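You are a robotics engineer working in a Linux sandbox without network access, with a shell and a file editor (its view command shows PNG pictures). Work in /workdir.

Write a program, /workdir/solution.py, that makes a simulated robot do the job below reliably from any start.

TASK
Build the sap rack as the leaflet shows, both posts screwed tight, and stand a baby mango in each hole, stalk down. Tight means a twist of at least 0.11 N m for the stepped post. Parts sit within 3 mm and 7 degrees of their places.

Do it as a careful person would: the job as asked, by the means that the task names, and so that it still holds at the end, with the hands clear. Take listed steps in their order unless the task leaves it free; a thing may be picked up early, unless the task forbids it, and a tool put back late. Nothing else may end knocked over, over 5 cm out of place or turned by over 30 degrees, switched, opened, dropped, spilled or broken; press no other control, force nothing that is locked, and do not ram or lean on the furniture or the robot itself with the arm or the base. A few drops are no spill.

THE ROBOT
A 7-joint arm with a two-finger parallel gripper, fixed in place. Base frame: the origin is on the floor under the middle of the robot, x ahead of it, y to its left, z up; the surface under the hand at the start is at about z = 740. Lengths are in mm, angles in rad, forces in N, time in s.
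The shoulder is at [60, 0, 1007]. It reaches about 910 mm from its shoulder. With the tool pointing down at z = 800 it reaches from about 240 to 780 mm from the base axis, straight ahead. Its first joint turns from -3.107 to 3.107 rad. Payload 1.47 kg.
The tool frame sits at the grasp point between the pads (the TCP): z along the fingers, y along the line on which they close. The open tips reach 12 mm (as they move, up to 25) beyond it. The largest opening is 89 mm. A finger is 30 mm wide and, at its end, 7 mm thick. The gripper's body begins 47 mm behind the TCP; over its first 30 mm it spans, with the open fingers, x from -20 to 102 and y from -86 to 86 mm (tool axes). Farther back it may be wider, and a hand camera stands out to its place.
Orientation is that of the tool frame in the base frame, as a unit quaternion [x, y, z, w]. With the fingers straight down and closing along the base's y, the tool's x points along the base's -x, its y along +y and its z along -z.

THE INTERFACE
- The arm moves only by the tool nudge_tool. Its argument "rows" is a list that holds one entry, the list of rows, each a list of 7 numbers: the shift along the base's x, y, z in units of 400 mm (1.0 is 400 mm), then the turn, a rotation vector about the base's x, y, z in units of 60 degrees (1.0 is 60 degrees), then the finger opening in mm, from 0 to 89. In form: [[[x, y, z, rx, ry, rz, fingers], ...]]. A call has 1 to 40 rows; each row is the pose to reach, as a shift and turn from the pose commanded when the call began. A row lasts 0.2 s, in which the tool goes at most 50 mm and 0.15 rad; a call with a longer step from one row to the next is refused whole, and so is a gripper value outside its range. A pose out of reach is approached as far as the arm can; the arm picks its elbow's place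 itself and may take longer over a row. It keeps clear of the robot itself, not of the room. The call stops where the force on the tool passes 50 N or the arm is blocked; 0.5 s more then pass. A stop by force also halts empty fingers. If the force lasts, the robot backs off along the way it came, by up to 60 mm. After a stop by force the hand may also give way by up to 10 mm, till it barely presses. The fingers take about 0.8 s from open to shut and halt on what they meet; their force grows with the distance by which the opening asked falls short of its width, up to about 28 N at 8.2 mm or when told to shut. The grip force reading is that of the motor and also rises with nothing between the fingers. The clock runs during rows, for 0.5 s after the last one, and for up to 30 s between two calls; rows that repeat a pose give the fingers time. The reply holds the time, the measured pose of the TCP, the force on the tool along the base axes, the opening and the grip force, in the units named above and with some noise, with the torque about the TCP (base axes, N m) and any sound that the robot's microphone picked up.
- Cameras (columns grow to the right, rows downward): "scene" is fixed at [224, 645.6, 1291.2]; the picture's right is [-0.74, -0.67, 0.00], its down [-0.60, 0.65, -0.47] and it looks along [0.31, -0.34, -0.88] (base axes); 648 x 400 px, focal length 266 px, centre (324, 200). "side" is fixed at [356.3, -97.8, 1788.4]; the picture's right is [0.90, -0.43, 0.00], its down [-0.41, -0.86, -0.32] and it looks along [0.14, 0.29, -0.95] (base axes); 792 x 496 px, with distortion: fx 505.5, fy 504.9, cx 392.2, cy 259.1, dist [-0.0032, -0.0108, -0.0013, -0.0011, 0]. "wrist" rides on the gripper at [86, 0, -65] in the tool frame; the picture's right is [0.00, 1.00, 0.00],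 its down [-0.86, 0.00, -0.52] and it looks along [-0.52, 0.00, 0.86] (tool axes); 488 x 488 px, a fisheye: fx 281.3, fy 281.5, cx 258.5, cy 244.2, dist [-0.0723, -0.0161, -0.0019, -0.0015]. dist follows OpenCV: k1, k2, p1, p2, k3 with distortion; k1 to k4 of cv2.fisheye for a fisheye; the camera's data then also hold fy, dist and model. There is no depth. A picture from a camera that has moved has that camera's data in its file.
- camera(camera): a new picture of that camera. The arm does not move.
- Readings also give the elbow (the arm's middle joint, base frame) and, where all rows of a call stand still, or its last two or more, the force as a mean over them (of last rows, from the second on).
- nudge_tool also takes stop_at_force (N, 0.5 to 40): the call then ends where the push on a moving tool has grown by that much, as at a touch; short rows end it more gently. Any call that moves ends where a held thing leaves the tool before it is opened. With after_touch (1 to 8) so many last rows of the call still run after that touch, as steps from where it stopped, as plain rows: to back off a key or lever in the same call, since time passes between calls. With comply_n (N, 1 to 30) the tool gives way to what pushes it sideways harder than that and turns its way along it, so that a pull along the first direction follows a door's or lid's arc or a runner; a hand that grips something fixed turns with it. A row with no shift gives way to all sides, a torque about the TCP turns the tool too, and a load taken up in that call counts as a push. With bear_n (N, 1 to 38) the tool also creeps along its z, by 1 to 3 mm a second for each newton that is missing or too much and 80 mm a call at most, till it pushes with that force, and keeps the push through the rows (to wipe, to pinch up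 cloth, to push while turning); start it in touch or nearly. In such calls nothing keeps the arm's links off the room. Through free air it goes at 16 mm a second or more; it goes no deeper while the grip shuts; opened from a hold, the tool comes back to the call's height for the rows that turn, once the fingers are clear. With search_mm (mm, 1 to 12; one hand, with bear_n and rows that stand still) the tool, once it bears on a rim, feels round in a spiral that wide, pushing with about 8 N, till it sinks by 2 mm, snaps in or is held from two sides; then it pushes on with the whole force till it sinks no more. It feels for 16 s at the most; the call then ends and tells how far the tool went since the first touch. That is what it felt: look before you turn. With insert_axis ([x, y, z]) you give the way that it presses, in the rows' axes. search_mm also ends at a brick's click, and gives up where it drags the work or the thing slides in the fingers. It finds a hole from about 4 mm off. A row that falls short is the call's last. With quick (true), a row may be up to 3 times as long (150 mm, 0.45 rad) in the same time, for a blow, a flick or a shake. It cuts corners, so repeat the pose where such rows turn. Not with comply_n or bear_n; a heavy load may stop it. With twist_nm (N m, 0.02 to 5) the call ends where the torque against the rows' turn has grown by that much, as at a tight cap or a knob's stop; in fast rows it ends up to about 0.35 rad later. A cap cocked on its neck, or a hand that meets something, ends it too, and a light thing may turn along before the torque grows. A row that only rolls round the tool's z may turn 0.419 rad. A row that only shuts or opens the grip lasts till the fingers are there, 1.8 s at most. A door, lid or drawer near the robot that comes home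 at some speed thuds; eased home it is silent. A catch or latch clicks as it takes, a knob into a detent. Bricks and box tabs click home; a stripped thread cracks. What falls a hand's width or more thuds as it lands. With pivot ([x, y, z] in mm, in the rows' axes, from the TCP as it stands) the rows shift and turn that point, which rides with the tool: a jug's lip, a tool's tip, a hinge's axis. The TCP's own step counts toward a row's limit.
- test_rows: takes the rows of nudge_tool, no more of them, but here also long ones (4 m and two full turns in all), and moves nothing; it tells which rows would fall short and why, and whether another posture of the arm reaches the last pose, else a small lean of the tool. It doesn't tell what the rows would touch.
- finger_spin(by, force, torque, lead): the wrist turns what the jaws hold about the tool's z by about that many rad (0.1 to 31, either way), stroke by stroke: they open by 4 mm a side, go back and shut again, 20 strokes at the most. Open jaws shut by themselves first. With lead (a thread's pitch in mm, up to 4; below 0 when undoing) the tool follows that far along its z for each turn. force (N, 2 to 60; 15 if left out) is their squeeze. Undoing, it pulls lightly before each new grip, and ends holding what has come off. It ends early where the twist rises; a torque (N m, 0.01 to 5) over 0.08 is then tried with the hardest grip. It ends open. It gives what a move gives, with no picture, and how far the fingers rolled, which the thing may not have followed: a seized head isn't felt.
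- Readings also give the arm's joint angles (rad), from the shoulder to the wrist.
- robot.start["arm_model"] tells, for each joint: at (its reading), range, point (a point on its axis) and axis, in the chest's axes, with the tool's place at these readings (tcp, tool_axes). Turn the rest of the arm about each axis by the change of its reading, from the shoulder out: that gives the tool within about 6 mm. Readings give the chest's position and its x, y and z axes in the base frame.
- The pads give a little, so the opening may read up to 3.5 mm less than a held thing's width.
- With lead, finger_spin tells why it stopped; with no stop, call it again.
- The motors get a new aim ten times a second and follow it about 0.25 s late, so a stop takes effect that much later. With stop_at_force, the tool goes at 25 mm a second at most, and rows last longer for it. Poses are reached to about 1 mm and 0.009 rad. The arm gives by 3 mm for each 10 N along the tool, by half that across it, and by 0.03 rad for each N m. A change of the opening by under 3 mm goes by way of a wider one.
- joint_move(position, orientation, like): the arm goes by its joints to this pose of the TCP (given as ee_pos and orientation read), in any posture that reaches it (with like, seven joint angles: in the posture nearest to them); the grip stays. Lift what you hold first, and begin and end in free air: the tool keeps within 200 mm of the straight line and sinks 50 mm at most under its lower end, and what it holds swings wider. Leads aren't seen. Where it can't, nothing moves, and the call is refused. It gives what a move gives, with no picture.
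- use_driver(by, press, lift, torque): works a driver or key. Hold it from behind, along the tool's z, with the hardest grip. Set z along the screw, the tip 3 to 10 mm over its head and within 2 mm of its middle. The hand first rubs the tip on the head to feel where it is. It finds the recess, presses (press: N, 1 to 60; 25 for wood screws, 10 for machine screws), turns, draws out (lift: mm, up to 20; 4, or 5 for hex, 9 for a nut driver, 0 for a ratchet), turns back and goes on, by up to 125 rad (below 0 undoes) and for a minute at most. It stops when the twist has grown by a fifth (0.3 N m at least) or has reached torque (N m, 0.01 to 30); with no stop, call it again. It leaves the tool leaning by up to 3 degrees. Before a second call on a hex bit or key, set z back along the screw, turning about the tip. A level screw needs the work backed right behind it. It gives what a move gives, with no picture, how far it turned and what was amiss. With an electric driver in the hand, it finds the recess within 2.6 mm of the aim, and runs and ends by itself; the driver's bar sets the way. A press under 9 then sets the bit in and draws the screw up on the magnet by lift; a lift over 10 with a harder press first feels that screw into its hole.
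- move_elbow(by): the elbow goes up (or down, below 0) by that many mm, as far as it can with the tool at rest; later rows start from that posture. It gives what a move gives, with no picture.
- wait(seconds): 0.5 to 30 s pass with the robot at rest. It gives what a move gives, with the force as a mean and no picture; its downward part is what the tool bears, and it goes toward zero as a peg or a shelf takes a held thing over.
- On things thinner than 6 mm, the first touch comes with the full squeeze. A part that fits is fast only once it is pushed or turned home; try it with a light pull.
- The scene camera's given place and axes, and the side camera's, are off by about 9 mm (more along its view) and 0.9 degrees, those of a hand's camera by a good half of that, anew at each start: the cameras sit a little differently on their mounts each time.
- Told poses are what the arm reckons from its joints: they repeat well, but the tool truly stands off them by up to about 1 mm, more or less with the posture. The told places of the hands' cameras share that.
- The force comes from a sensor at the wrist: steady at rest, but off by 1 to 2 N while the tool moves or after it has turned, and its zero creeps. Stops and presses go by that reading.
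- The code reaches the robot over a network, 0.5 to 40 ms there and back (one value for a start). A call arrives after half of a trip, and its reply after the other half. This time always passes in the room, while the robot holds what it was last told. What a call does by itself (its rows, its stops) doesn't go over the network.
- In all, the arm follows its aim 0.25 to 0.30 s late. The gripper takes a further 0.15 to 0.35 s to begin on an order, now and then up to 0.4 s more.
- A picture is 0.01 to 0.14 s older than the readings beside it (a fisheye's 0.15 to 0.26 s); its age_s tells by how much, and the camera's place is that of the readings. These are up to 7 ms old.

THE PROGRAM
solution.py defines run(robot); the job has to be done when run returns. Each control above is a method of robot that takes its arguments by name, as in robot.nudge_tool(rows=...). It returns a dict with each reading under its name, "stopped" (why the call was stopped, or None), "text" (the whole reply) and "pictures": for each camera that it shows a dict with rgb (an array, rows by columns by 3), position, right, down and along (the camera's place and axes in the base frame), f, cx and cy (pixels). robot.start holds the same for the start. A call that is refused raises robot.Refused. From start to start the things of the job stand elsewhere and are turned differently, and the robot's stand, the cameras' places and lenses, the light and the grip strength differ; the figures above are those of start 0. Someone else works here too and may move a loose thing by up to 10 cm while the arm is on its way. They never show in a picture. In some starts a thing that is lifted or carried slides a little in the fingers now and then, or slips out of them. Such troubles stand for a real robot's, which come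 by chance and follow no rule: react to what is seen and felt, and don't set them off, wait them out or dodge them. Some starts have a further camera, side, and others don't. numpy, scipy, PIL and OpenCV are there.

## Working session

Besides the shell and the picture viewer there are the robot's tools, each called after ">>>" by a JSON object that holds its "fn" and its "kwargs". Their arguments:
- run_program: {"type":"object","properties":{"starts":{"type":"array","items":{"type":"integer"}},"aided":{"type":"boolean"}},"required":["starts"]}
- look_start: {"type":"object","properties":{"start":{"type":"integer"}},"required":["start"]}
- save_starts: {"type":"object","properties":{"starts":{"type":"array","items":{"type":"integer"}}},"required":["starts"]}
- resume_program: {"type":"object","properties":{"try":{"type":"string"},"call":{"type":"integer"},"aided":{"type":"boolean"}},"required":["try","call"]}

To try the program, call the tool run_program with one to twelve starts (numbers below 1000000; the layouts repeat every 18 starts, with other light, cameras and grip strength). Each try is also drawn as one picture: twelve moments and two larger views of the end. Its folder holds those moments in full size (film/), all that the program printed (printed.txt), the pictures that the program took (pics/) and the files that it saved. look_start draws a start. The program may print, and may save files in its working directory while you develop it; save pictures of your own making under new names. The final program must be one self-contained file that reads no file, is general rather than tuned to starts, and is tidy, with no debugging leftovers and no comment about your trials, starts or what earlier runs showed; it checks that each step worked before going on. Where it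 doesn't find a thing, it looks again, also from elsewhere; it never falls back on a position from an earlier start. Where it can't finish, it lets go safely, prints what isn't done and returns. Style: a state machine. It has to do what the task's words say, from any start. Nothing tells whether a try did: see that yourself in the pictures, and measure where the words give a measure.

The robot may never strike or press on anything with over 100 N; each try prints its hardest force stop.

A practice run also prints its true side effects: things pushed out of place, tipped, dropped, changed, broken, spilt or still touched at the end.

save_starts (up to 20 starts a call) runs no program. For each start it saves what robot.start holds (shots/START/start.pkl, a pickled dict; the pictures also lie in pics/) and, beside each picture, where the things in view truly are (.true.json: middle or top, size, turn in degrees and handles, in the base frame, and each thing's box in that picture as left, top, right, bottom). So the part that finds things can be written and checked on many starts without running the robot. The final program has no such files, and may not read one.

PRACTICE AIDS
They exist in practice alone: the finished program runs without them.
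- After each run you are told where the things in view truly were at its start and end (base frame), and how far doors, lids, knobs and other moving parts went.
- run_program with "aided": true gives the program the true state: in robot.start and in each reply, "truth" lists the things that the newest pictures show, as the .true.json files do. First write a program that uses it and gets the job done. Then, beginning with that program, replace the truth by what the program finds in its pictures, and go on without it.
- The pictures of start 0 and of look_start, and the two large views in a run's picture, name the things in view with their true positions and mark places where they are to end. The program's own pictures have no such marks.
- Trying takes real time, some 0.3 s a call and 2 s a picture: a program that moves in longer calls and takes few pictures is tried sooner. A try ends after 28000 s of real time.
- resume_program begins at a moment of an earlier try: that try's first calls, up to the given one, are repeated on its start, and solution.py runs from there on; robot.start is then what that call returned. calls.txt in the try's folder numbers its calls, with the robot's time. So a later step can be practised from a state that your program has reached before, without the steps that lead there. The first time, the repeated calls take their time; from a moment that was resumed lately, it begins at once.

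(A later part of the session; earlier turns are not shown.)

```bash
cd /workdir && cat src/e_arm.py src/f_plan.py
```

```text
# ---------------------------------------------------------------- the arm

class Setback(Exception):
    """A step did not work out."""


def tool_pose(reading):
    return pose(Rotation.from_quat(reading['orientation']).as_matrix(), reading['ee_pos'])


class Kinematics:
    """The chain of joints, from the model that the robot tells. Works on many postures at once."""
    STRAIGHT_ELBOW, EASY_MARGIN = 0.4, 0.65
    WRISTS = [(0, 1.1, -2), (0, 1.1, 0), (0, 1.1, 2), (1.5, 0.9, -1.5), (-1.5, 0.9, 1.5), (1.2, 0.6, 1.8), (-1.2, 0.6, -1.8)]

    def __init__(self, start):
        model = start['arm_model']
        chest = pose(np.transpose(start['chest axes']), start['chest position'])
        self.at = np.array(model['at'])
        self.low, self.high = np.array(model['range']).T
        self.low[3] = self.STRAIGHT_ELBOW
        self.points, self.axes = place(chest, model['point']), unit(model['axis']) @ chest[:3, :3].T
        self.tool = chest @ pose(np.transpose(model['tool_axes']), model['tcp'])
        self.shoulder = self.points[1]
        self.twists = np.zeros((7, 4, 4))
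        self.twists[:, :3, :3] = np.cross(np.eye(3), self.axes[:, None])
        self.twists[:, :3, 3] = np.cross(self.points, self.axes)

    def forward(self, joints):
        """The tool's poses, and for each joint a point on its axis and that axis."""
        T, points, axes = np.tile(np.eye(4), (len(joints), 1, 1)), [], []
        for j, twist in enumerate(self.twists):
            points.append(T[:, :3, :3] @ self.points[j] + T[:, :3, 3])
            axes.append(T[:, :3, :3] @ self.axes[j])
            angle = (joints[:, j] - self.at[j])[:, None, None]
            T = T @ (np.eye(4) + np.sin(angle) * twist + (1 - np.cos(angle)) * (twist @ twist))
        return T @ self.tool, np.stack(points, 1), np.stack(axes, 1)

    def within_reach(self, tools):
        """Whether the outstretched arm could bring its wrist to where each of these poses needs it."""
        wrist = local(self.tool, self.points[5])
        shoulder = np.einsum('ni,nij->nj', self.shoulder - tools[:, :3, 3], tools[:, :3, :3])
        stretch = length(self.points[3] - self.shoulder) + length(self.points[5] - self.points[3])
        return np.hypot(length(shoulder[:, :2]) - length(wrist[:2]), shoulder[:, 2] - wrist[2]) < stretch - 2

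    def unease(self, joints):
        """For each joint, how far it is pressed toward a limit, or the elbow swung aside."""
        beyond = joints - np.clip(joints, self.low + self.EASY_MARGIN, self.high - self.EASY_MARGIN)
        beyond[:, 2] += 0.15 * joints[:, 2]
        return beyond

    def solve(self, tools, joints, rounds=40, turned=1.0):
        """Postures for these poses, starting from the given ones, and their strain (inf if there is none).

        With `turned` at 0 only the positions count.
        """
        for k in range(rounds + 1):
            reached, points, axes = self.forward(joints)
            error = np.hstack([(tools - reached)[:, :3, 3] / 300, turned * turn_between(reached, tools)])[..., None]
            J = np.concatenate([np.cross(axes, reached[:, None, :3, 3] - points) / 300, turned * axes], 2)
            early = k < rounds - 6
            ease = -0.7 * early * turned * self.unease(joints)[..., None]
            Jt = J.transpose(0, 2, 1)
            step = (J @ np.linalg.solve(Jt @ J + (2e-3 if early else 1e-5) * np.eye(6), error - Jt @ ease) + ease)[..., 0]
            step *= 0.4 / np.maximum(np.abs(step).max(1, keepdims=True), 0.4)
            joints = np.clip(joints + step, self.low + 0.12, self.high - 0.12)
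        return joints, np.where(length(error[..., 0]) < 2e-3, np.sum((self.unease(joints) / 0.3) ** 2, 1), np.inf)

    def postures(self, tools, near):
        """The easiest posture for each pose, with a liking for those near a given one."""
        wrists = place_each(tools, np.array([[0, 0, -120.0]]))[:, 0] - self.shoulder
        seeds = np.array([[[heading(at), 0.2, 0, 1.9, *wrist] for wrist in self.WRISTS] for at in wrists]).reshape(-1, 7)
        joints, strain = self.solve(np.repeat(tools, len(self.WRISTS), 0), seeds)
        costs = (strain + 0.3 * length(joints - near)).reshape(len(tools), -1)
        best = np.arange(len(tools)) * len(self.WRISTS) + costs.argmin(1)
        return joints[best], costs.min(1)


class Arm:
    """The robot's controls in terms of tool poses. Moves give why they stopped early, or None."""

    def __init__(self, robot):
        self.robot = robot
        self.mount = Mount(pose())
        self.opening = 89.0
        self.take(robot.start)
        self.camera = inverse(self.pose) @ camera_pose(robot.start['pictures']['wrist'])

    def take(self, reading):
        self.reading, self.pose, self.joints = reading, tool_pose(reading), np.array(reading['joint angles'])
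        self.gap, self.squeeze = reading['finger_gap'], reading['gripper_force']
        return reading['stopped']

    def call(self, control, **arguments):
        try:
            return self.take(getattr(self.robot, control)(**arguments))
        except self.robot.Refused as refusal:
            raise Setback(f'the robot refused a move ({refusal})') from None

    def follow(self, poses, **options):
        rows = [[*(T[:3, 3] - self.pose[:3, 3]) / 400, *turn_between(self.pose, T) / (np.pi / 3), self.opening] for T in poses]
        return self.call('nudge_tool', rows=[np.array(rows).tolist()], **options)

    def move(self, goal, step=20.0, **options):
        """Goes in a straight line, by `step` mm a row."""
        change = np.r_[goal[:3, 3] - self.pose[:3, 3], turn_between(self.pose, goal)]
        count = int(np.clip(max(length(change[:3]) / step, length(change[3:]) / 0.08) + 1, 1, 39))
        return self.follow([stepped(self.pose, change * (k + 1) / count) for k in range(count)] + [goal], **options)

    def shift(self, shift, step=20.0, **options):
        return self.move(shifted(self.pose, shift), step, **options)

    def swing(self, tool, joints):
        quaternion = Rotation.from_matrix(tool[:3, :3]).as_quat()
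        return self.call('joint_move', position=tool[:3, 3].tolist(), orientation=quaternion.tolist(), like=joints.tolist())

    def fingers(self, opening, rows=3):
        self.opening = float(np.clip(opening, 0, 89))
        return self.follow([self.pose] * rows)

    def pinch(self, width):
        """Grips a soft thing of about this width gently, in one stroke if that is enough."""
        opening = width - 6
        for _ in range(6):
            if abs(opening - self.opening) < 3.2:       # the fingers make a smaller change only with a jerk
                self.fingers(opening + 7)
            self.fingers(opening)
            self.call('wait', seconds=0.5)
            if self.squeeze > 6.3:
                break
            opening -= (9.3 - self.squeeze) / 2.3

    def look(self):
        self.call('wait', seconds=0.5)
        return View(self.robot.camera(camera='wrist')['pictures']['wrist'], self.mount, self.pose, self.gap)


# ---------------------------------------------------------------- planning moves

WRIST_BOXES = [((-37, -52, -160), (37, 52, -100)), ((-58, -17, -125), (-35, 17, -85)), ((72, -16, -98), (106, 16, -62)),
               ((35, -12, -130), (80, 12, -90)), ((-42, -42, -290), (42, 42, -160))]


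@lru_cache
def hand_balls(gap):
    """The hand, its camera and the wrist as rows of x, y, z and radius in the tool frame."""
    balls = []
    for low, high in np.array(hand_boxes(gap) + WRIST_BOXES, float):
        radius = (high - low).min() / 2
        ticks = [np.linspace(a + radius, b - radius, int((b - a) / (2 * radius) + 0.99)) for a, b in zip(low, high)]
        balls += [(*p, radius) for p in itertools.product(*ticks)] + [(*p, 0) for p in itertools.product(*zip(low, high))]
    return np.array(balls)


class World:
    """What is known to stand on the table. A thing in the hand is not among them."""

    def __init__(self):
        self.things = []

    def of(self, shape):
        return [thing for thing in self.things if thing.shape is shape]

    def room(self, centres, radii, skip=(), floor_credit=0.0):
        """For each row of balls, its least distance to anything, up to 40 mm."""
        room = np.minimum(centres[..., 2] - radii - TABLE + floor_credit, 40)
        radii, centres = np.broadcast_to(radii, room.shape), centres.astype(np.float32)
        for thing in self.things:
            if thing not in skip:
                skin = place(thing.pose, thing.shape.skin)
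                near = centres[..., 2] - radii < skin[:, 2].max() + 40
                near[near] = length(centres[near] - thing.middle) - radii[near] < thing.shape.size + 40
                credit = floor_credit * (thing.shape is BOARD) - thing.shape.berth
                room[near] = np.minimum(room[near], thing.distance(centres[near]) - radii[near] + credit)
        return room.min(-1)


@dataclass
class Visit:
    """A pose for the hand, the straight way out of it, and the posture at that way's end."""
    index: int
    tool: np.ndarray
    way: np.ndarray
    joints: np.ndarray
    cost: float

    @property
    def hover(self):
        return shifted(self.tool, self.way)


class Planner:
    LEAST_ROOM, AMPLE_ROOM, TRAVEL_ROOM = 3.5, 12.0, 25.0

    def __init__(self, kinematics, world):
        self.kinematics, self.world = kinematics, world
        self.chance, self.whim = np.random.default_rng(0), 0.0

    def hand_room(self, tools, balls, skip=(), floor_credit=0.0):
        return self.world.room(place_each(tools, balls[:, :3]), balls[:, 3], skip, floor_credit)

    def arm_room(self, joints, balls):
        """The room that the forearm has among the things, and the hand beside the upper arm."""
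        tools, points, _ = self.kinematics.forward(joints)
        shares = np.linspace(0, 1, 6)[:, None]
        upper, fore = (points[:, None, a] + shares * (points[:, None, b] - points[:, None, a]) for a, b in ((1, 3), (3, 5)))
        front = balls[balls[:, 2] > -150][::3]
        beside = length(place_each(tools, front[:, :3])[:, :, None] - upper[:, None]).min(2) - front[:, 3] - 60
        return np.minimum(self.world.room(fore[:, 1:], 58.0), beside.min(1))

    def cramp(self, room):
        return np.where(room < self.LEAST_ROOM, np.inf, (np.maximum(self.AMPLE_ROOM - room, 0) / 5) ** 2)

    def visits(self, tools, ways, costs, gap, near, skip=(), most=150):
        """Those of the poses that the hand can go straight into and out of, cheapest first."""
        ways, balls = np.broadcast_to(ways, (len(tools), 3)), hand_balls(round(gap))
        costs = costs + self.whim * self.chance.random(len(tools))
        room = np.where(np.isfinite(costs) & self.kinematics.within_reach(tools), np.inf, 0)
        for share in (0, 0.08, 0.2, 0.4, 0.7, 1) if ways.any() else (0,):
            free = room >= self.LEAST_ROOM
            room[free] = np.minimum(room[free], self.hand_room(shifted(tools[free], share * ways[free]), balls, skip, 1.0))
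        costs = costs + self.cramp(room)
        found = []
        for chosen in np.array_split(np.argsort(costs)[:np.isfinite(costs).sum()], range(most, 6 * most, most))[:-1]:
            if len(found) >= most // 10 or not len(chosen):
                break
            inner, strain = self.kinematics.postures(tools[chosen], near)
            outer, outer_strain = self.kinematics.solve(shifted(tools[chosen], ways[chosen]), inner, 14)
            total = costs[chosen] + np.maximum(strain, outer_strain) + self.cramp(self.arm_room(inner, balls) - 10)
            total += np.maximum(np.abs(outer - inner).max(1) - 0.5, 0) * 10
            found += [Visit(k, tools[k], ways[k], q, cost) for k, q, cost in zip(chosen, outer, total) if np.isfinite(cost)]
        return sorted(found, key=lambda visit: visit.cost)

    def viewpoint(self, target, size, camera, near, taken):
        """Where to look at a place from: near, unhindered, and unlike the ways in `taken`."""
        ray = np.array([-np.sin(0.37), 0, np.cos(0.37)])
        choices = list(itertools.product(full_turn(30), (-1.05, -0.7, -0.35, 0, 0.3), (1, 1.35, 1.8)))
        tools = np.array([hand_down(target, yaw, pitch) @ pose(position=-camera[:3, 3] - ray * far * max(200, 1.25 * size))
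                          for yaw, pitch, far in choices])
        sights = place_each(tools, camera[None, :3, 3]) - target
        hidden = self.world.room(target + sights * np.linspace(0.55, 1, 12)[:, None], 0.0) < 20
        costs = np.array([4 * (far - 1) for _, _, far in choices]) + 10 * hidden + 3 * (unit(sights[:, 0])[:, 2] > 0.94)
        costs[self.hand_room(tools, hand_balls(89)) < 30] = np.inf
        for sight in taken:
            costs += 12 * np.maximum(0.65 - np.arccos(np.clip(unit(sights[:, 0]) @ unit(sight), -1, 1)), 0)
        visits = self.visits(tools, np.zeros(3), costs, 89, near, most=90)
        if not visits:
            raise Setback('a place cannot be looked at')
        return min(visits, key=lambda visit: visit.cost + 0.4 * length(visit.joints - near))

    def arcs(self, start, goal):
        """Ever higher ways from one posture to another, each a list of postures."""
        yield [start, goal]
        postures = np.linspace(start, goal, int(np.abs(goal - start).max() / 1.1) + 2)
        tools = self.kinematics.forward(postures)[0]
        ends = tools[[0, -1], :3, 3] - self.kinematics.shoulder * [1, 1, 0]
        radius, bearing, z = np.linspace(*[(length(at[:2]), heading(at), at[2]) for at in ends], len(postures)).T
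        for height, farthest in itertools.product(TABLE + np.array([150, 185, 220, 270, 340, 430]), (680, 540, 420)):
            out = np.clip(radius, 330, farthest)
            targets = np.column_stack([out * np.cos(bearing), out * np.sin(bearing), np.maximum(z, height)])
            targets[:, :2] += self.kinematics.shoulder[:2]
            moves = targets - tools[:, :3, 3]
            raised = self.kinematics.solve(shifted(tools, moves), postures, 12, turned=0)[0]
            yield [start, *raised[1:-1], goal]
            yield [start, *raised[int(length(moves[0]) < 15):len(raised) - int(length(moves[-1]) < 15)], goal]

    def route(self, start, goal, balls):
        """Postures to swing through from one posture to another, as low as is safe."""
        best = (-np.inf, None)
        for corners in self.arcs(start, goal):
            path = np.vstack([np.linspace(a, b, int(np.abs(b - a).max() / 0.04) + 3) for a, b in zip(corners, corners[1:])])
            tools = self.kinematics.forward(path)[0]
            room = np.minimum(self.hand_room(tools, balls), self.arm_room(path, balls))
            from_ends = [room[k] + 0.2 * length(tools[:, :3, 3] - tools[k, :3, 3]) for k in (0, -1)]
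            spare = np.min(room - np.minimum(self.TRAVEL_ROOM, np.minimum(*from_ends)))
            best = max(best, (spare, corners), key=lambda pair: pair[0])
            if spare > -3:
                break
        if best[0] < -12:
            raise Setback('there is no clear way for the arm')
        return [q for a, b in zip(best[1], best[1][1:]) for q in self.legs(a, b)]

    def legs(self, start, goal):
        """Halves a swing till the tool keeps near a straight line in each part."""
        at = self.kinematics.forward(np.linspace(start, goal, 9))[0][:, :3, 3]
        if length(at - np.linspace(at[0], at[-1], 9)).max() < 90 and at[:, 2].min() > min(at[0, 2], at[-1, 2]) - 25:
            return [goal]
        return self.legs(start, (start + goal) / 2) + self.legs((start + goal) / 2, goal)
```

```bash
cd /workdir && cat src/g_parts.py
```

```text
# ---------------------------------------------------------------- how each kind of part is held and where it goes

SEATS = ([(POST, (side * Rail.EYE_AT, 0, Tray.FLOOR)) for side in (-1, 1)]
         + [(rail, (0, 0, Tray.FLOOR + rail.seat)) for rail in (REST, GUIDE)]
         + [(MANGO, (k * Rail.PITCH, 0, 73.0)) for k in range(-2, 3)])


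@dataclass
class Goal:
    """A pose at which to let a thing go: in a seat of the rack, or on the way to one."""
    pose: np.ndarray
    cost: float
    seat: np.ndarray = None


@dataclass
class Transfer:
    """How to take hold of a thing, with the pull if it is only to be drawn along, or the stages of turning it over."""
    thing: Thing
    pick: Visit
    hold: np.ndarray
    opening: float
    cost: float
    pull: np.ndarray = None
    stages: tuple = None


def loaded_balls(shape, hold, gap):
    """The hand together with a thing in it."""
    return np.vstack([hand_balls(round(gap)), np.column_stack([local(hold, shape.skin), np.ones(len(shape.skin))])])


def slanted_hold(thing, slant, roll, along, inset, depth, width, rise=0.0, skew=0.0):
    """A hold on a long thing, the fingers at `slant` to its axis and rolled from above about it.

    The point at `along` on the axis lies `inset` from the pads' middle and `depth` behind their tips.
    """
    up = np.array([0, 1.0, 0]) if thing.stands else thing.pose[2, :3]
    frame = axes_pose(np.cross(up, UP), UP, along * UP) @ pose(turn([0, skew, 0]) @ turn(roll * UP)) @ pose(position=(0, rise, 0))
    c, s = np.cos(slant), np.sin(slant)
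    return frame @ axes_pose([0, c, -s], [0, -s, -c], (0, 0, 0)) @ pose(position=(-inset, 0, depth - finger_reach(width)))


@dataclass
class Handling:
    """How a kind of part is held. A hold is the tool's pose in the part's frame."""
    width: float            # of the part between the pads
    opening: float          # of the fingers on the way to it
    release: float          # of the fingers when they let go
    lift: float             # the straight way up from where it lies
    drop: float             # the straight way down to its goal
    doubt: float = 0.0      # a picture must show it to have slid by more than this to be believed
    DETOUR = 10.0

    def holds(self, thing):
        """Pairs of a hold and its cost; each also serves with the camera on the other side."""
        raise NotImplementedError

    def tugs(self, thing):
        """Like holds, but good enough only to draw the part along the table."""
        return []

    def seatings(self, hold, seat):
        """The goals in a seat for a part in this hold."""
        return []

    def resting_places(self, hold, thing, site):
        """Goals from which a part is easier to take up again."""
        raise NotImplementedError


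class PostHandling(Handling):
    def lying_holds(self, thing, skews):
        """The pads' leading corner reaches `corner` mm past the axis."""
        return [(slanted_hold(thing, slant, roll, along, 0, (corner - 15 * abs(np.cos(slant))) / np.sin(slant), self.width, 0, skew),
                 3 * abs(roll) + 12 * abs(skew) + (10 - corner) / 3 + 6 * (slant > 1.3))
                for slant in degrees(40, 50, 60, 70, 90, 102, 115, 125, 135) for roll in degrees(-20, -10, 0, 10, 20)
                for along in (48, 62) for corner in (6.5, 8.5) for skew in skews]

    def tugs(self, thing):
        return [] if thing.stands else self.lying_holds(thing, degrees(-40, -28, -15, 0, 15, 28, 40))

    def holds(self, thing):
        if not thing.stands:
            return self.lying_holds(thing, [0])
        above = [(slanted_hold(thing, 0, roll, 70, 0, finger_reach(self.width), self.width), 0) for roll in full_turn(15, 180)]
        return above + [(slanted_hold(thing, slant, roll, along, 0, 9, self.width), 1)
                        for slant in degrees(25, 45, 60, 72) for roll in full_turn(15) for along in (55, 68)]

    def seatings(self, hold, seat):
        return [Goal(seat @ flat_pose((0, 0, 0), yaw), 0, seat) for yaw in full_turn(30) if hold[2, 2] < -0.98]

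    def resting_places(self, hold, thing, site):
        floors = [site.rack.pose @ pose(position=(x, 0, Tray.FLOOR)) for x in (-90, 0, 90)]
        goals = [Goal(floor @ flat_pose((0, 0, 0), yaw), self.DETOUR) for floor in floors for yaw in full_turn(20)]
        if not thing.stands:
            goals += [Goal(floors[1] @ flat_pose((0, 0, 0), yaw) @ laid_level(thing), 2 * self.DETOUR) for yaw in (0, np.pi)]
        return goals


class RailHandling(Handling):
    UPTURNED = pose(turn([np.pi, 0, 0]), Rail.HEIGHT * UP)

    def holds(self, thing, spots=(0, -38, 38, -90, 90)):
        side = self.UPTURNED if thing.upturned else pose()
        return [(side @ hand_down((x, 0, finger_reach(self.width) + rise), 0), abs(x) / 15 + rise / 3) for x in spots for rise in (1, 4.5, 8)]

    def seatings(self, hold, seat):
        return [Goal(way, 0, seat) for way in (seat, seat @ HALF_TURN) if hold[2, 2] < 0]

    def resting_places(self, hold, thing, site):
        return site.beside_rack(self.UPTURNED) if thing.upturned else []


class EdgeHandling(Handling):
    """For a rail that has fallen onto a long edge: it is lifted by the upper one and laid down nearly flat."""
    SLOPE = 0.5

    def holds(self, thing):
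        upper, top = np.sign(thing.pose[2, 1]), thing.shape.width / 2 + finger_reach(self.width)
        return [(axes_pose([1, 0, 0], [0, -upper, 0], (x, upper * (top - depth), Rail.HEIGHT / 2)), abs(x) / 15 + (18 - depth) / 4)
                for x in (0, -38, 38) for depth in (18, 12)]

    def resting_places(self, hold, thing, site):
        return site.beside_rack(pose(turn([-hold[1, 2] * self.SLOPE, 0, 0]), thing.shape.width / 2 * np.sin(self.SLOPE) * UP))


class MangoHandling(Handling):
    FINGER_ROOM = 4.6
    NEUTRAL_SLANT = 1.0         # let go from flatter fingers, it tips a little toward the hand

    def holds(self, thing):
        return [(slanted_hold(thing, slant, roll, -3 if slant < 1.6 else -8, 7 if slant < 1.6 else -7, 8.5, self.width, rise),
                 4 * abs(roll) + rise / 3 + 6 * min(abs(slant - self.NEUTRAL_SLANT), 0.5))
                for slant in degrees(35, 42, 50, 58, 66, 74, 84, 105, 125, 140) for roll in degrees(-30, -15, 0, 15, 30)
                for rise in (0, 3, 6)]

    def tugs(self, thing):
        return [(slanted_hold(thing, slant, roll, along, 7 * np.sign(np.cos(slant)), 8.5, self.width, rise, skew),
                 4 * abs(roll) + 12 * abs(skew) + abs(along + 5) / 15 + rise / 3)
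                for slant in degrees(35, 50, 65, 80, 100, 115, 130, 145) for roll in degrees(*range(-30, 31, 10))
                for skew in degrees(*range(-36, 37, 9)) for along in (-25, -5, 15) for rise in (0, 3, 6)]

    def seatings(self, hold, seat):
        if hold[2, 2] > 0:
            return []
        upright = seated_mango(pose(), 0)
        fingers = (upright @ hold)[:3, 2]
        tipping = np.clip(0.45 * (angle_between(fingers, -UP) - self.NEUTRAL_SLANT), 0, 0.075)
        upright = stepped(upright, np.r_[0, 0, 0, tipping * unit(np.cross(UP, fingers))])
        balls = hand_balls(round(self.width))
        lowest = np.min(place(upright @ hold, balls[:, :3])[:, 2] - balls[:, 3], where=length(balls[:, :3]) < 45, initial=99)
        plate = Tray.FLOOR + GUIDE.seat + Rail.PLATE - SEATS[-1][1][2]
        fall = max(plate + self.FINGER_ROOM - lowest, 0)
        return [Goal(seat @ flat_pose((fall + more) * UP, yaw) @ upright, max(fall + more - 30, 0) / 2.5, seat)
                for yaw in full_turn(15) for more in (0, 7) if fall + more < 45]

    def resting_places(self, hold, thing, site):
        goals = []
        for x, y, yaw in itertools.product((-360, 360), (-100, 0, 100), full_turn(30)):
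            rest = site.board.pose @ flat_pose((x, y, BOARD.height), yaw) @ laid_level(thing)
            outward = (rest[:3, 3] - site.shoulder) * [1, 1, 0]
            goals.append(Goal(rest, self.DETOUR + max(length(outward) - 480, 0) / 50 + 2 * (1 + rest[:3, 2] @ unit(outward))))
        return goals


def laid_level(thing):
    """A lying thing's pose on a level surface, with the same side up as it has now."""
    rest = STANCES[thing.shape][0].rest
    roll = heading(rest[2, :2]) - heading(thing.pose[2, :2])
    return rest @ pose(turn(roll * UP))


HANDLING = {POST: PostHandling(width=20, opening=34, release=34, lift=70, drop=45),
            REST: RailHandling(width=56, opening=68, release=68, lift=125, drop=110),
            GUIDE: RailHandling(width=78, opening=89, release=89, lift=70, drop=50),
            MANGO: MangoHandling(width=52, opening=70, release=58, lift=85, drop=90, doubt=3.5)}
ON_EDGE = EdgeHandling(width=18, opening=32, release=32, lift=125, drop=70)


def handling_of(thing):
    return ON_EDGE if thing.shape in RAILS and abs(thing.axis[2]) < 0.75 else HANDLING[thing.shape]


def way_up(tools):
    """The steepest direction that leads straight out from between the open fingers."""
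    return unit(UP - tools[..., :3, 1] * tools[..., 2:3, 1])


class Site:
    """The rack on its board, and the transfers that build it up."""

    def __init__(self, planner, rack):
        self.planner, self.world, self.rack = planner, planner.world, rack
        self.shoulder = planner.kinematics.shoulder
        self.board = Thing(BOARD, flat_pose([*rack.at[:2], TABLE], heading(rack.pose[:3, 0])))

    def open_seats(self):
        """The shapes still missing, in the leaflet's order, with their seats."""
        seats = [(shape, self.rack.pose @ pose(position=at)) for shape, at in SEATS]
        return [(shape, seat) for shape, seat in seats
                if not any(rider.shape is shape and length(rider.at - seat[:3, 3]) < 30 for rider in self.rack.riders)]

    def due(self, shape):
        """The seats that the leaflet's next step has for this shape."""
        seats = self.open_seats()
        return [seat for kind, seat in seats if kind is shape is seats[0][0]]

    def beside_rack(self, rest):
        """Goals for a rail along either side of the rack."""
        return [Goal(self.board.pose @ flat_pose((0, y, BOARD.height), yaw) @ rest, Handling.DETOUR + (y > 0))
                for y in (-125, 125) for yaw in (0, np.pi)]

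    def picks(self, thing, holds, opening, near):
        """The visits at which a thing can be gripped in one of these holds."""
        handling = handling_of(thing)
        pairs = [(thing.pose @ hold @ way, cost) for hold, cost in holds for way in (pose(), HALF_TURN)]
        if not pairs:
            return []
        tools, costs = (np.array(column, float) for column in zip(*pairs))
        shut_room = self.planner.hand_room(tools, hand_balls(round(handling.width)), [thing], 1.0)
        costs[shut_room < Planner.LEAST_ROOM] = np.inf
        for tool in thing.tried:
            costs += 4 * (length(turn_between(tools, tool)) < 0.5) * (length(tools[:, :3, 3] - tool[:3, 3]) < 25)
        return self.planner.visits(tools, way_up(tools) * handling.lift, costs, opening, near)

    def placing(self, thing, handling, hold, near, seated):
        """The best visit and goal for a thing in this hold: in a seat, or else at a resting place."""
        if seated:
            goals = [goal for seat in self.due(thing.shape) for goal in handling.seatings(hold, seat)]
        else:
            goals = handling.resting_places(hold, thing, self)
        if not goals:
            return None
        poses, costs = np.array([goal.pose for goal in goals]), np.array([goal.cost for goal in goals], float)
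        if seated:      # filling the holes side by side leaves each mango room to be straightened
            neighbours = [rider.at for rider in self.rack.riders if rider.shape is MANGO]
            costs += 3 * np.array([all(length(goal.seat[:3, 3] - at) > 100 for at in neighbours) for goal in goals]) * bool(neighbours)
        else:
            below = self.rack if thing.shape is POST else self.board
            costs += 8 * (length(poses[:, :3, 3] - thing.came_from) < 30)
            costs += self.planner.cramp(self.world.room(place_each(poses, thing.shape.skin), 12.0, [thing, below], 40))
        visits = self.planner.visits(poses @ hold, handling.drop * UP, costs, handling.release, near, [thing], most=40)
        return (visits[0], goals[visits[0].index]) if visits else None

    def transfer(self, thing, near):
        """The cheapest way to bring a thing to its seat, or else nearer to that; None if there is none."""
        handling = handling_of(thing)
        best = self.end_over_end(thing, near) if thing.upturned else None
        picks = [] if best else self.picks(thing, handling.holds(thing), handling.opening, near)
        for seated, least in ((True, 3), (False, Handling.DETOUR)):
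            tried = []
            for pick in picks:
                hold = inverse(thing.pose) @ pick.tool
                if len(tried) > 20 or best and pick.cost + least > best.cost:
                    break
                if any(length(turn_between(hold, other)) < 0.1 for other in tried) or seated and not handling.seatings(hold, pose()):
                    continue
                tried.append(hold)
                placing = self.placing(thing, handling, hold, pick.joints, seated)
                if placing and (not best or pick.cost + placing[0].cost < best.cost):
                    best = Transfer(thing, pick, hold, handling.opening, pick.cost + placing[0].cost)
        return best or self.haul(thing, near)

    def by_the_top(self, mango, near):
        """A way to take hold of a mango that stands in a hole. Where room is short, the hand leans less than it does."""
        upright = np.cross(UP, mango.pose[2, :3])
        holds = [(pose(turn(share * upright), (along / 15, 0, along)) @ slanted_hold(mango, 0, roll, 0, 0, 0, 46), along / 1.5 + 3 * share)
                 for roll in full_turn(10, 180) for along in (19, 21, 23, 25, 28, 31, 34, 38) for share in (0, 0.5, 1)]
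        plans = [Transfer(mango, pick, inverse(mango.pose) @ pick.tool, opening, pick.cost + extra)
                 for opening, extra in ((60, 0), (53, 2)) for pick in self.picks(mango, holds, opening, near)[:1]]
        return min(plans, key=lambda plan: plan.cost, default=None)

    def end_over_end(self, rail, near):
        """A way to let an upturned rail hang from one end, and to lay it down on its other face."""
        handling, end = HANDLING[rail.shape], Rail.WALL_HALF + 2
        for pick in self.picks(rail, handling.holds(rail, (-end, end)), handling.opening, near):
            along, radius = unit((pick.tool[:3, 3] - rail.at) * [1, 1, 0]), Rail.HALF + end
            level = hand_down([*rail.at[:2], TABLE + 45], heading(-pick.tool[:3, 0]))
            hung, laid = shifted(level, (radius + 15) * UP - Rail.HALF * along), shifted(level, -end * along)
            leaning = stepped(hung, np.r_[(2 * Rail.HALF + 45) * along, 0.4 * np.cross(along, UP)])
            path = np.vstack([quarter_circle(hung, pick.tool)[:-1:5], quarter_circle(leaning, laid)[::5]])
            strain = self.planner.kinematics.solve(path, np.tile(pick.joints, (len(path), 1)))[1]
            if np.isfinite(strain).all() and self.planner.hand_room(path, hand_balls(handling.opening), [rail]).min() > Planner.LEAST_ROOM:
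                return Transfer(rail, pick, inverse(rail.pose) @ pick.tool, handling.opening, pick.cost, stages=(hung, leaning, laid))
        return None

    def blocker(self, thing, near):
        """A loose mango or post that keeps the hand from this thing, or None."""
        for other in list(self.world.things):
            if other.shape in (MANGO, POST) and other not in self.rack.riders + [thing] and length(other.middle - thing.middle) < 250:
                self.world.things.remove(other)
                plan = self.transfer(thing, near)
                self.world.things.append(other)
                if plan:
                    return other
        return None

    def nearest_seat(self, thing):
        seats = [self.rack.pose @ pose(position=at) for shape, at in SEATS if shape is thing.shape]
        return min(seats, key=lambda seat: length(seat[:3, 3] - thing.at))

    def haul(self, thing, near):
        """A way to draw a thing along the table toward the robot."""
        inward, opening = unit((self.shoulder - thing.at) * [1, 1, 0]), min(HANDLING[thing.shape].opening + 28, 86)
        pulls = [turn(side * UP) @ inward * far + 11 * UP for far in (110, 70) for side in degrees(0, 25, -25, 50, -50)]
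        for pick in self.picks(thing, HANDLING[thing.shape].tugs(thing), opening, near)[:10]:
            hold = inverse(thing.pose) @ pick.tool
            for pull in pulls:
                tools = np.array([shifted(pick.tool, pull * share + 11 * UP * (1 - share)) for share in (0.3, 0.6, 1)])
                if self.planner.hand_room(tools, loaded_balls(thing.shape, hold, opening), [thing, self.board]).min() > 5:
                    return Transfer(thing, pick, hold, opening, pick.cost + 3 * Handling.DETOUR, pull)
        return None
```

```bash
cd /workdir && sed -n 1,300p src/h_job.py
```

```text
# ---------------------------------------------------------------- the job

class Job:
    """The state machine. Each state does one step, checks it and returns the next state."""
    MOST_SETBACKS, MOST_STEPS, SURE = 25, 450, 0.6

    def __init__(self, robot):
        self.arm, self.world = Arm(robot), World()
        self.kinematics = Kinematics(robot.start)
        self.planner = Planner(self.kinematics, self.world)
        self.fixtures = [Thing(Slab(65, 65, 330), pose(position=[*self.kinematics.shoulder[:2], TABLE]))]
        self.fixtures += [Thing(Slab(40, 40, 90), pose(position=picture['position'] - 30 * UP))
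                          for name, picture in robot.start['pictures'].items() if name != 'wrist']
        self.site = self.thing = self.handling = self.plan = self.goal = self.taken_at = None
        self.hold = None            # while a thing is in the hand, the tool's pose in its frame
        self.way_out = None         # while the hand is down among things, the pose that it came from
        self.rack_in_doubt = False
        self.views = []
        self.setbacks = self.surveys = self.searches = 0

    def run(self):
        state, steps = self.survey, 0
        while state:
            steps += 1
            if steps > self.MOST_STEPS or self.setbacks > self.MOST_SETBACKS:
                state = self.give_up
            try:
                state = state()
            except Setback as setback:
                print(f'Setback: {setback}.')
                self.setbacks += 1
                self.planner.whim += 1.5
                state = self.recover

    # ------------------------------------------------------------ moving and looking

    def travel(self, visit):
        gap = round(self.arm.gap)
        balls = hand_balls(gap) if self.hold is None else loaded_balls(self.thing.shape, self.hold, gap)
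        for joints in self.planner.route(self.arm.joints, visit.joints, balls):
            self.swing(joints)

    def swing(self, joints, splits=3):
        """Goes to a posture by the joints, in halves where the robot refuses the whole."""
        try:
            stopped = self.arm.swing(self.kinematics.forward(joints[None])[0][0], joints)
        except Setback:
            if not splits:
                raise
            self.swing((self.arm.joints + joints) / 2, splits - 1)
            self.swing(joints, splits - 1)
        else:
            self.expect(stopped)

    def expect(self, stopped):
        if stopped:
            raise Setback(f'a move ended early ({stopped})')

    def look_from(self, tools):
        """Pictures from those of the poses that the hand can take."""
        views = []
        for tool in tools:
            for visit in self.planner.visits(tool[None], np.zeros(3), np.zeros(1), 89, self.arm.joints):
                self.travel(visit)
                views.append(self.arm.look())
        return views

    def look_at(self, targets, size):
        """A picture of each place, each from another side."""
        views = []
        for target in targets:
            taken = [view.pose[:3, 3] - target for view in views]
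            self.travel(self.planner.viewpoint(target, size, self.arm.camera, self.arm.joints, taken))
            views.append(self.arm.look())
        return views

    def back_out(self):
        if self.way_out is not None:
            goal, self.way_out = self.way_out, None
            self.expect(self.arm.shift(goal[:3, 3] - self.arm.pose[:3, 3], step=12))

    def look_at_rack(self):
        ends = [place(self.site.rack.pose, (x, 0, 40)) for x in (-150, 150)]
        return self.look_at(sorted(ends, key=lambda end: length(end - self.arm.pose[:3, 3])), 150)

    def follow_rack(self, views, reaches=(6, 3, 2)):
        """Fits the rack anew, as it is loose and may have shifted. Tells whether the pictures bear it out."""
        rack = self.site.rack
        level = flat_pose(rack.at, heading(rack.pose[:3, 0]))
        fit([rack], views, [held_near(level, reaches[0] / 2, 0.001, reaches[0] / 600, 0.3)], reaches, self.world.things)
        rack.likeness = likeness(rack, views, self.world.things)
        self.rack_in_doubt = rack.likeness < self.SURE
        return not self.rack_in_doubt

    def loose(self, shape):
        return [thing for thing in self.world.of(shape) if thing not in self.site.rack.riders]

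    def missing(self, shape):
        return sum(kind is shape for kind, _ in self.site.open_seats()) - len(self.loose(shape))

    def take_stock(self, views, centre, half, shapes, least):
        """Adds to the world the missing parts of these shapes that show in the pictures. Gives the state to go on with."""
        chart = Chart(views, centre, half, 3)
        on_table = (length(chart.xy - self.kinematics.shoulder[:2]) < 950) & (chart.on(self.site.board)[1] > -BOARD.half[1] - 25)
        for seat in self.site.due(MANGO) if MANGO in shapes else ():
            mango = Thing(MANGO, seated_mango(seat, 0))
            near = best_views(mango, views, self.world.things, 2)
            vacant = all(length(other.at - mango.at) > 45 for other in self.world.of(MANGO))
            if vacant and near and is_green(mango, near[0]) and settle_in_seat(mango, seat, near, self.world.things) > self.SURE:
                self.world.things.append(mango)
        for shape in shapes:
            if self.missing(shape) > 0:
                free = on_table & ~chart.under([thing for thing in self.world.things if thing.shape in (shape, MANGO, POST, LEAFLET)]
                                               + self.loose(REST) + self.loose(GUIDE))
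                self.world.things += discover(shape, chart, free, self.world.things, self.missing(shape), least)
        return self.search if any(self.missing(shape) > 0 for shape in shapes) else self.choose

    # ------------------------------------------------------------ states: finding things

    def survey(self):
        """Sweeps the table from high above for the tray and the rails."""
        self.surveys += 1
        if self.surveys > 3:
            return self.give_up
        shoulder, height = self.kinematics.shoulder * [1, 1, 0], TABLE + 340
        self.site, self.world.things = None, self.fixtures + [Thing(Slab(1200, 1200, 275), pose(position=TABLE * UP))]
        self.arm.opening = 89.0
        self.expect(self.arm.shift(max(height - self.arm.pose[2, 3], 0) * UP))
        bearings = degrees(-55, -20, 15, 50, 85) if self.surveys == 1 else degrees(*range(-130, 140, 32))
        bearings = bearings[::-1] if self.arm.pose[1, 3] > shoulder[1] else bearings
        self.views = self.look_from([hand_down(shoulder + turn(a * UP) @ [400, 0, height], a + np.pi, -0.5) for a in bearings])
        chart = Chart(self.views, shoulder, 950, 5)
        allowed = length(chart.xy - shoulder[:2]) < 850
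        found = [STANCES[shape][0].candidates(chart, TABLE + 8, allowed, 1) for shape in (TRAY, REST, GUIDE)]
        if not all(found):
            return self.survey
        rack, *rails = [candidates[0][1] for candidates in found]
        if local(rack.pose, shoulder)[1] > 0:
            rack.pose = rack.pose @ HALF_TURN
        self.site = Site(self.planner, rack)
        unseen = Thing(Slab(340, 100, 270), self.site.board.pose @ pose(position=(0, 305, 0)))
        self.world.things = self.fixtures + [rack, *rails, unseen]
        return self.calibrate

    def calibrate(self):
        """Finds how the camera really sits on the hand, from near views of the rails and the tray."""
        rack, things = self.site.rack, self.world.of(REST) + self.world.of(GUIDE) + [self.site.rack]
        stands = [((-60, -10, 182), 0, 0), ((-100, 20, 172), -np.pi / 2, -0.7), ((0, -30, 192), -np.pi / 2, 0),
                  ((100, 20, 172), -np.pi / 2, -0.7), ((60, -10, 182), np.pi, 0)]
        views = self.look_from([rack.pose @ hand_down(*stand) for stand in stands])
        fit(things[:2], views, [held_near(rail.pose, 30, 0.15) for rail in things[:2]], (16, 12, 8, 4, 2), mount=self.arm.mount)
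        settle(rack, views, (), (12, 8, 4))
        fit(things, views + self.views, [resting_prior(thing) for thing in things], (3, 2, 2), mount=self.arm.mount)
        if len(views) < 4 or min(likeness(thing, views, ()) for thing in things) < self.SURE:
            self.arm.mount.correction = pose()
            return self.survey
        self.arm.mount.known = True
        self.views += views
        return self.map_out

    def map_out(self):
        """Finds what must be kept clear of, and the posts and the mangoes."""
        self.site = Site(self.planner, self.site.rack)
        board, unseen = self.site.board, self.world.things.pop()
        chart = Chart(self.views, board.at, 800, 5)
        x, y = chart.on(board)
        leaflet = discover(LEAFLET, chart, (y > BOARD.half[1] - 10) & (np.abs(x) < 500), [], 1, 0.75)
        shirts = discover(SHIRTS, chart, (np.abs(x) > BOARD.half[0] + 80) & (y > -BOARD.half[1]), [], 1, 0.25)
        beyond = Thing(Slab(1000, 150, 400), board.pose @ pose(position=(0, 600, 0)))
        self.world.things += [board, beyond] + (leaflet or [unseen]) + shirts
        return self.take_stock(self.views, board.at, 660, (MANGO, POST), 0.5)

    def search(self):
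        """Looks all round the rack for parts that are missing, from other sides each time."""
        self.searches += 1
        spots = [(420, -80), (360, 200), (0, 150), (-360, 200), (-450, -60), (0, -120)]
        views = []
        for x, y in spots if self.searches % 2 else spots[::-1]:
            try:
                views += self.look_at([place(self.site.board.pose, (x, y, 20))], 230)
            except Setback:
                continue
        self.take_stock(views, self.site.board.at, 720, (REST, GUIDE, MANGO, POST), 0.5)
        return self.choose

    def find_rack(self):
        """Looks for the rack round the place where it was last."""
        rack, was = self.site.rack, self.site.rack.pose
        views = self.look_at_rack()
        if self.follow_rack(views):
            return self.choose
        views += self.look_at([rack.at] * 2, 260)
        chart = Chart(views, was[:3, 3], 420, 3)
        for _, tray in STANCES[TRAY][0].candidates(chart, was[2, 3], length(chart.xy - was[:2, 3]) < 150, 4):
            rack.move_to(tray.pose if tray.pose[:3, 0] @ was[:3, 0] > 0 else tray.pose @ HALF_TURN)
            if self.follow_rack(views, (14, 8, 4, 2)):
                return self.choose
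        rack.move_to(was)
        raise Setback('the rack is not where it was')

    def choose(self):
        """Takes the leaflet's next step, with the part that is easiest to bring there."""
        if self.rack_in_doubt:
            return self.find_rack
        seats = self.site.open_seats()
        if not seats:
            return self.inspect
        loose = sorted(self.loose(seats[0][0]), key=lambda thing: length(thing.at - self.kinematics.shoulder))
        if not loose:
            return self.search if self.searches < 6 else self.give_up
        costs = {}
        for thing in loose:
            if thing.shape is MANGO and thing.stands:
                self.thing = thing
                return self.check_mango
            plan = self.site.transfer(thing, self.arm.joints)
            costs[thing] = (plan.cost if plan else 60) + 6 * thing.setbacks
            if costs[thing] < 8:
                break
        self.thing = min(costs, key=costs.get)
        return self.locate

    def locate(self):
        """Looks closely at the chosen part, and round about it if it is not where it was."""
        thing, others = self.thing, self.world.things
        self.arm.opening = 89.0
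        self.arm.fingers(89, rows=1)
        self.views = self.look_at([thing.middle] * 2, thing.shape.size)
        was = thing.middle
        if settle(thing, self.views, others) < self.SURE or thing.misses > 1:
            self.world.things.remove(thing)
            return self.take_stock(self.views, was, thing.shape.size + 220, (thing.shape,), self.SURE)
        if not self.site.due(thing.shape) and not thing.in_the_way:
            return self.choose
        self.plan, thing.in_the_way = self.site.transfer(thing, self.arm.joints), False
        if self.plan:
            return self.grasp
        blocker = self.site.due(thing.shape) and thing.setbacks < 3 and self.site.blocker(thing, self.arm.joints)
        if not blocker:
            raise Setback(f'the {thing.shape.name} cannot be reached')
        thing.setbacks += 1
        self.thing, blocker.in_the_way = blocker, True
        return self.locate

    # ------------------------------------------------------------ states: taking and carrying

    def grasp(self):
        """Goes down to the part, making sure on the way that it is still there, and grips it."""
        thing, plan, self.handling = self.thing, self.plan, handling_of(self.thing)
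        self.arm.fingers(plan.opening, rows=1)
        self.travel(plan.pick)
        self.way_out = plan.pick.hover
        thing.tried.append(plan.pick.tool)
        for share in (0.55, 0):
            self.views.append(self.arm.look())
            fit([thing], self.views, [resting_prior(thing)], (3, 2), self.world.things)
            if belied(thing, self.views[-1], self.world.things) and length(thing.at - thing.doubted_at) > 3:
                thing.doubted_at = thing.at
                raise Setback(f'the {thing.shape.name} may have been moved')
            tool = pose(plan.pick.tool[:3, :3], place(thing.pose, plan.hold[:3, 3]))
            stopped = self.arm.move(shifted(tool, share * plan.pick.way), step=8 if share else 3, stop_at_force=5)
            if length(self.arm.pose[:3, 3] - tool[:3, 3]) > 3:
                self.expect(stopped)
        if thing.shape is MANGO:
            self.arm.pinch(MANGO.width_between(inverse(thing.pose) @ self.arm.pose))
        elif plan.stages:
            self.arm.pinch(thing.shape.width + 2)
        else:
            self.arm.fingers(0, rows=4)
        if not self.grips():
            thing.misses += 1
            self.arm.fingers(plan.opening)
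            raise Setback(f'the fingers missed the {thing.shape.name}')
        self.world.things.remove(thing)
        self.hold, thing.came_from = inverse(thing.pose) @ self.arm.pose, thing.at
        self.taken_at = self.arm.pose
        if plan.pull is not None:
            return self.haul
        if plan.stages:
            return self.turn_over
        if thing.shape is MANGO and thing.stands:
            return self.straighten
        if thing.shape is POST and self.hold[2, 2] < -0.98 and length(thing.at - self.site.nearest_seat(thing)[:3, 3]) < 7:
            return self.tighten
        if self.arm.shift(unit(plan.pick.way) * 14, step=3.5, stop_at_force=4.5) and self.grips():
            self.let_go(plan.opening)
            raise Setback(f'the {thing.shape.name} is caught')
        self.back_out()
        return self.carry

    def grips(self):
        return self.arm.squeeze > 2.5 and self.arm.gap > 0.6 * self.handling.width

    def haul(self):
        """Draws a far part nearer along the table."""
        pull = self.plan.pull
        self.way_out = shifted(self.way_out, pull)
        self.arm.shift(pull[2] * UP, step=4)
```

```bash
cd /workdir && sed -n 300,600p src/h_job.py
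```

```text
        self.arm.shift(pull[2] * UP, step=4)
        self.arm.shift(pull * [1, 1, 0], step=5, stop_at_force=5)
        self.arm.shift(-pull[2] * UP, step=1.5, stop_at_force=2.5)
        self.let_go(self.plan.opening)
        return self.locate

    def turn_over(self):
        """Lets an upturned rail swing in the fingers till it hangs, stands it on its free end and lays it down the other way."""
        hung, leaning, laid = self.plan.stages
        self.expect(self.arm.follow(quarter_circle(hung, self.arm.pose)[::-1], stop_at_force=8))
        self.expect(self.arm.move(leaning, step=15))
        self.arm.shift(-70 * UP, step=2, stop_at_force=2.5)
        for _ in range(5):
            if self.grips() and self.arm.pose[2, 3] > laid[2, 3] + 40:
                self.arm.follow(quarter_circle(self.arm.pose, laid), stop_at_force=12)
        self.way_out = shifted(self.arm.pose, 80 * UP)
        self.arm.shift(-25 * UP, step=1.5, stop_at_force=2.5)
        self.hold = self.hold @ pose(turn([0, np.pi, 0]), 25 * UP)
        self.let_go(self.plan.opening)
        return self.locate

    def see_in_hand(self):
        """Measures how the part sits in the fingers now. Gives the picture."""
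        thing, view = self.thing, self.arm.look()
        thing.pose = view.tool @ inverse(self.hold)
        if not self.grips():
            raise Setback(f'the {thing.shape.name} slipped out')
        seen = fit_in_hand(thing.shape, self.hold, view, self.arm.gap, self.world.things)
        if not seen:
            return view
        thing.likeness = seen.likeness
        if seen.likeness < 0.7 * self.SURE:
            raise Setback(f'the {thing.shape.name} is not seen in the fingers')
        if max(length(seen.at - thing.at), 35 * length(turn_between(thing.pose, seen.pose))) > self.handling.doubt:
            thing.pose, self.hold = seen.pose, inverse(seen.pose) @ view.tool
        return view

    def carry(self):
        """Brings the part over its goal, planning anew if it has slid in the fingers."""
        thing = self.thing
        self.see_in_hand()
        for _ in range(3):
            planned = self.hold
            options = [self.site.placing(thing, self.handling, planned, self.arm.joints, seated) for seated in (True, False)]
            if not any(options):
                break
            visit, self.goal = min(filter(None, options), key=lambda option: option[0].cost)
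            self.travel(visit)
            view = self.see_in_hand()
            if length(planned[:3, 3] - self.hold[:3, 3]) < 2.5 and length(turn_between(planned, self.hold)) < 0.07:
                self.aim(view, visit.way)
                return self.set_down if self.goal.seat is None else {POST: self.screw, MANGO: self.stand}.get(thing.shape, self.slip_on)
        raise Setback(f'the {thing.shape.name} cannot be brought to its place')

    def aim(self, view, way):
        """Sets the part right above its goal, going by the picture."""
        rack = self.site.rack
        on_rack = inverse(rack.pose) @ self.goal.pose
        others = self.world.things + [self.thing]
        hidden = self.thing.shape in RAILS or edge_support(rack, [view], others)[1] < 40
        if self.goal.seat is not None and not hidden:
            fit([rack], [view], [held_near(rack.pose, 0.3, 0.0005, 0.001, 0.2)], (3, 2), others)
            self.rack_in_doubt = belied(rack, view, others)
            if self.rack_in_doubt:
                raise Setback('the rack is not seen under the hand')
        self.goal.pose = rack.pose @ on_rack
        self.expect(self.arm.move(shifted(self.goal.pose, way) @ self.hold, step=5))
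        self.way_out = self.arm.pose

    # ------------------------------------------------------------ states: putting parts in

    def above_goal(self):
        return (self.arm.pose @ inverse(self.hold))[2, 3] - self.goal.pose[2, 3]

    def move_part(self, height, step, aside=(0, 0, 0), **options):
        """Brings the part to `height` above its goal."""
        stopped = self.arm.move(shifted(self.goal.pose, height * UP + aside) @ self.hold, step, **options)
        if not self.grips():
            raise Setback(f'the {self.thing.shape.name} slipped out')
        return stopped

    def lower(self, free, end, aside=(0, 0, 0)):
        """Goes down to `free` mm above the goal, then slowly on to `end`. Tells whether the part touched."""
        return any(self.move_part(height, step, aside, stop_at_force=force)
                   for height, step, force in ((free + 10, 5, 4), (free, 5, 4), (end, 1.6, 2.5)))

    def feel_in(self, home, force):
        """Presses the part down, and while it stays over `home` mm high, tries again a little aside."""
        for radius, bearing in [(0, 0)] + list(itertools.product((1.8, 3.6), degrees(0, 180, 60, 240, 120, 300))):
            aside = radius * turn(bearing * UP) @ self.site.rack.pose[:3, 1]
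            if self.above_goal() > home and radius:
                self.move_part(self.above_goal() + 5, 2, aside)
            if self.above_goal() > home:
                self.move_part(-4, 1.6, aside, stop_at_force=force)
        if self.above_goal() > home:
            raise Setback(f'the {self.thing.shape.name} does not go down to its place')

    def let_go(self, opening):
        self.thing.pose = self.arm.pose @ inverse(self.hold)
        self.world.things.append(self.thing)
        self.hold = None
        self.arm.fingers(opening, rows=4)
        self.back_out()

    def set_down(self):
        """Rests the part where it is easier to take up again."""
        self.lower(8, -14)
        self.way_out = shifted(self.arm.pose, way_up(self.arm.pose) * self.handling.drop)
        self.let_go(self.handling.opening)
        return self.locate

    def screw(self):
        """Touches the tray's floor with the post to learn its height, then feels the post onto its stud."""
        beside = 32 * unit((self.site.rack.at - self.goal.seat[:3, 3]) * [1, 1, 0])
        if not self.lower(8, -12, beside):
            raise Setback('the post did not meet the tray')
        self.hold = inverse(shifted(self.arm.pose @ inverse(self.hold), -self.above_goal() * UP)) @ self.arm.pose
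        self.move_part(24, 5, beside)
        self.lower(14, -3)
        self.feel_in(7, 6)
        return self.tighten

    def tighten(self):
        """Takes a centred grip on the post and screws it tight."""
        self.thing.pose = self.arm.pose @ inverse(self.hold)
        centred = hand_down(place(self.thing.pose, (0, 0, 70)), heading(-self.arm.pose[:3, 0]))
        self.arm.fingers(32)
        self.arm.move(centred, step=3)
        self.hold = inverse(self.thing.pose) @ self.arm.pose
        self.way_out = shifted(centred, 60 * UP)
        tight = any('torque' in (self.arm.call('finger_spin', by=25, force=20, torque=0.2, lead=1.0) or '') for _ in range(4))
        self.let_go(self.handling.opening)
        if not tight:
            raise Setback('the post did not come tight')
        return self.check

    def slip_on(self):
        """Lowers a rail over the posts."""
        self.lower(Post.HEIGHT + 3 - self.thing.shape.seat, -4)
        self.feel_in(6, 5)
        self.let_go(self.handling.release)
        return self.check

    def stand(self):
        """Lowers a mango into its hole as far as the fingers can go, and lets it slide home."""
        self.lower(25, 0)
        if self.above_goal() > 12:
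            raise Setback('the mango met something on its way into the hole')
        self.let_go(self.arm.gap + 7)
        self.doubt_mangoes(within=np.inf)
        self.thing.pose = seated_mango(self.goal.seat, spin_in(self.goal.seat, self.thing))
        return self.check_mango

    def straighten(self):
        """Eases a leaning mango up in its hole, turns it upright and seats it again."""
        seat = self.site.nearest_seat(self.thing)
        self.goal = Goal(seated_mango(seat, spin_in(seat, self.thing)), 0, seat)
        self.arm.shift(6 * UP, step=2)
        if self.grips():
            self.move_part(7, 2)
            self.move_part(5, 1)
            self.move_part(-2, 0.7, stop_at_force=1.2)
        self.way_out = shifted(self.arm.pose, 60 * UP)
        self.let_go(self.arm.gap + 10)
        self.doubt_mangoes(within=100)
        return self.check_mango

    def doubt_mangoes(self, within):
        """Has the mangoes near the last one looked at again in the end, as it may have jolted them."""
        for mango in self.world.of(MANGO):
            mango.inspected &= length(mango.at - self.thing.at) > within

    # ------------------------------------------------------------ states: checking and ending

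    def in_place(self, thing):
        seat = self.site.nearest_seat(thing)
        offset, lean = local(seat, thing.at), angle_between(thing.axis, seat[:3, 2])
        return length(offset[:2]) < 2.3 and abs(offset[2]) < 3 and lean < np.radians(7.5 if thing.shape is MANGO else 5)

    def accept(self, thing):
        self.site.rack.riders.append(thing)
        self.follow_rack(self.views)
        self.planner.whim = 0.0
        return self.choose

    def check(self):
        """Looks whether a post or a rail sits in its place, and where the rack is now."""
        thing, rack, others = self.thing, self.site.rack, self.world.things
        seat = inverse(rack.pose) @ self.site.nearest_seat(thing)
        self.arm.fingers(89, rows=1)
        self.views = self.look_at_rack()
        if thing.shape is not POST:
            self.follow_rack(self.views)
            fit([thing], self.views, [held_near(thing.pose, 5, 0.1, 0.3)], (8, 4, 2), others)
            thing.likeness = likeness(thing, self.views, others)
            if thing.likeness < self.SURE or not self.in_place(thing):
                raise Setback(f'the {thing.shape.name} does not sit right')
        thing.pose = rack.pose @ seat
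        return self.accept(thing)

    def check_mango(self):
        """Looks whether a mango stands upright in its hole."""
        mango = self.thing
        self.arm.fingers(89, rows=1)
        self.views = self.look_at([mango.at + 15 * UP] * 2, 150)
        self.follow_rack(self.views)
        if settle_in_seat(mango, self.site.nearest_seat(mango), self.views, self.world.things) < self.SURE:
            print('A mango is not seen in its hole.')
            self.world.things.remove(mango)
            return self.find_dropped
        if not self.in_place(mango) and mango.straightenings < 5:
            mango.straightenings += 1
            self.plan = self.site.by_the_top(mango, self.arm.joints)
            if self.plan:
                return self.grasp
        mango.inspected = True
        return self.accept(mango)

    def inspect(self):
        """Has a last look at each mango, and lifts the hand clear."""
        rack = self.site.rack
        doubted = [rider for rider in rack.riders if rider.shape is MANGO and not rider.inspected]
        if doubted:
            self.thing = min(doubted, key=lambda mango: length(mango.at - self.arm.pose[:3, 3]))
            rack.riders.remove(self.thing)
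            return self.check_mango
        self.arm.shift(60 * UP)
        askew = sum(not self.in_place(thing) for thing in rack.riders)
        print(f'The sap rack is built and filled, but {askew} mango(es) still lean.' if askew else 'The sap rack is built and filled.')
        return None

    def recover(self):
        """Gets the hand clear after a setback, and takes the work up again."""
        if self.thing:
            self.thing.setbacks += 1
        if self.hold is not None and not self.grips():
            self.thing.pose, self.hold = self.arm.pose @ inverse(self.hold), None
            self.arm.fingers(self.arm.gap)
            self.back_out()
            return self.find_dropped
        self.back_out()
        if self.hold is not None:
            return self.put_back if self.rack_in_doubt or self.thing.setbacks % 3 == 0 else self.carry
        return self.choose if self.arm.mount.known else self.survey

    def put_back(self):
        """Returns the part in the hand to where it was taken from."""
        pick = self.plan.pick
        self.travel(pick)
        self.way_out = pick.hover
        self.arm.move(self.taken_at, step=4, stop_at_force=3)
        self.let_go(self.plan.opening)
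        return self.choose

    def find_dropped(self):
        """Looks for a lost part round the place below where it was last."""
        shape, spot = self.thing.shape, np.array([*self.thing.at[:2], TABLE + 30])
        self.arm.fingers(89, rows=1)
        self.views = self.look_at([spot] * 3, 240)
        self.follow_rack(self.views)
        return self.take_stock(self.views, spot, shape.size + 260, (shape,), self.SURE)

    def give_up(self):
        """Puts down what is held, gets the hand clear and tells what is left to do."""
        missing = [shape.name for shape, _ in self.site.open_seats()] if self.site else ['everything']
        print('Not done. Still to be put in place:', ', '.join(missing))
        try:
            self.back_out()
            if self.hold is not None and self.grips():
                self.put_back()
        except Setback as setback:
            print(f'The hand could not get clear: {setback}.')
        return None


def run(robot):
    Job(robot).run()
```

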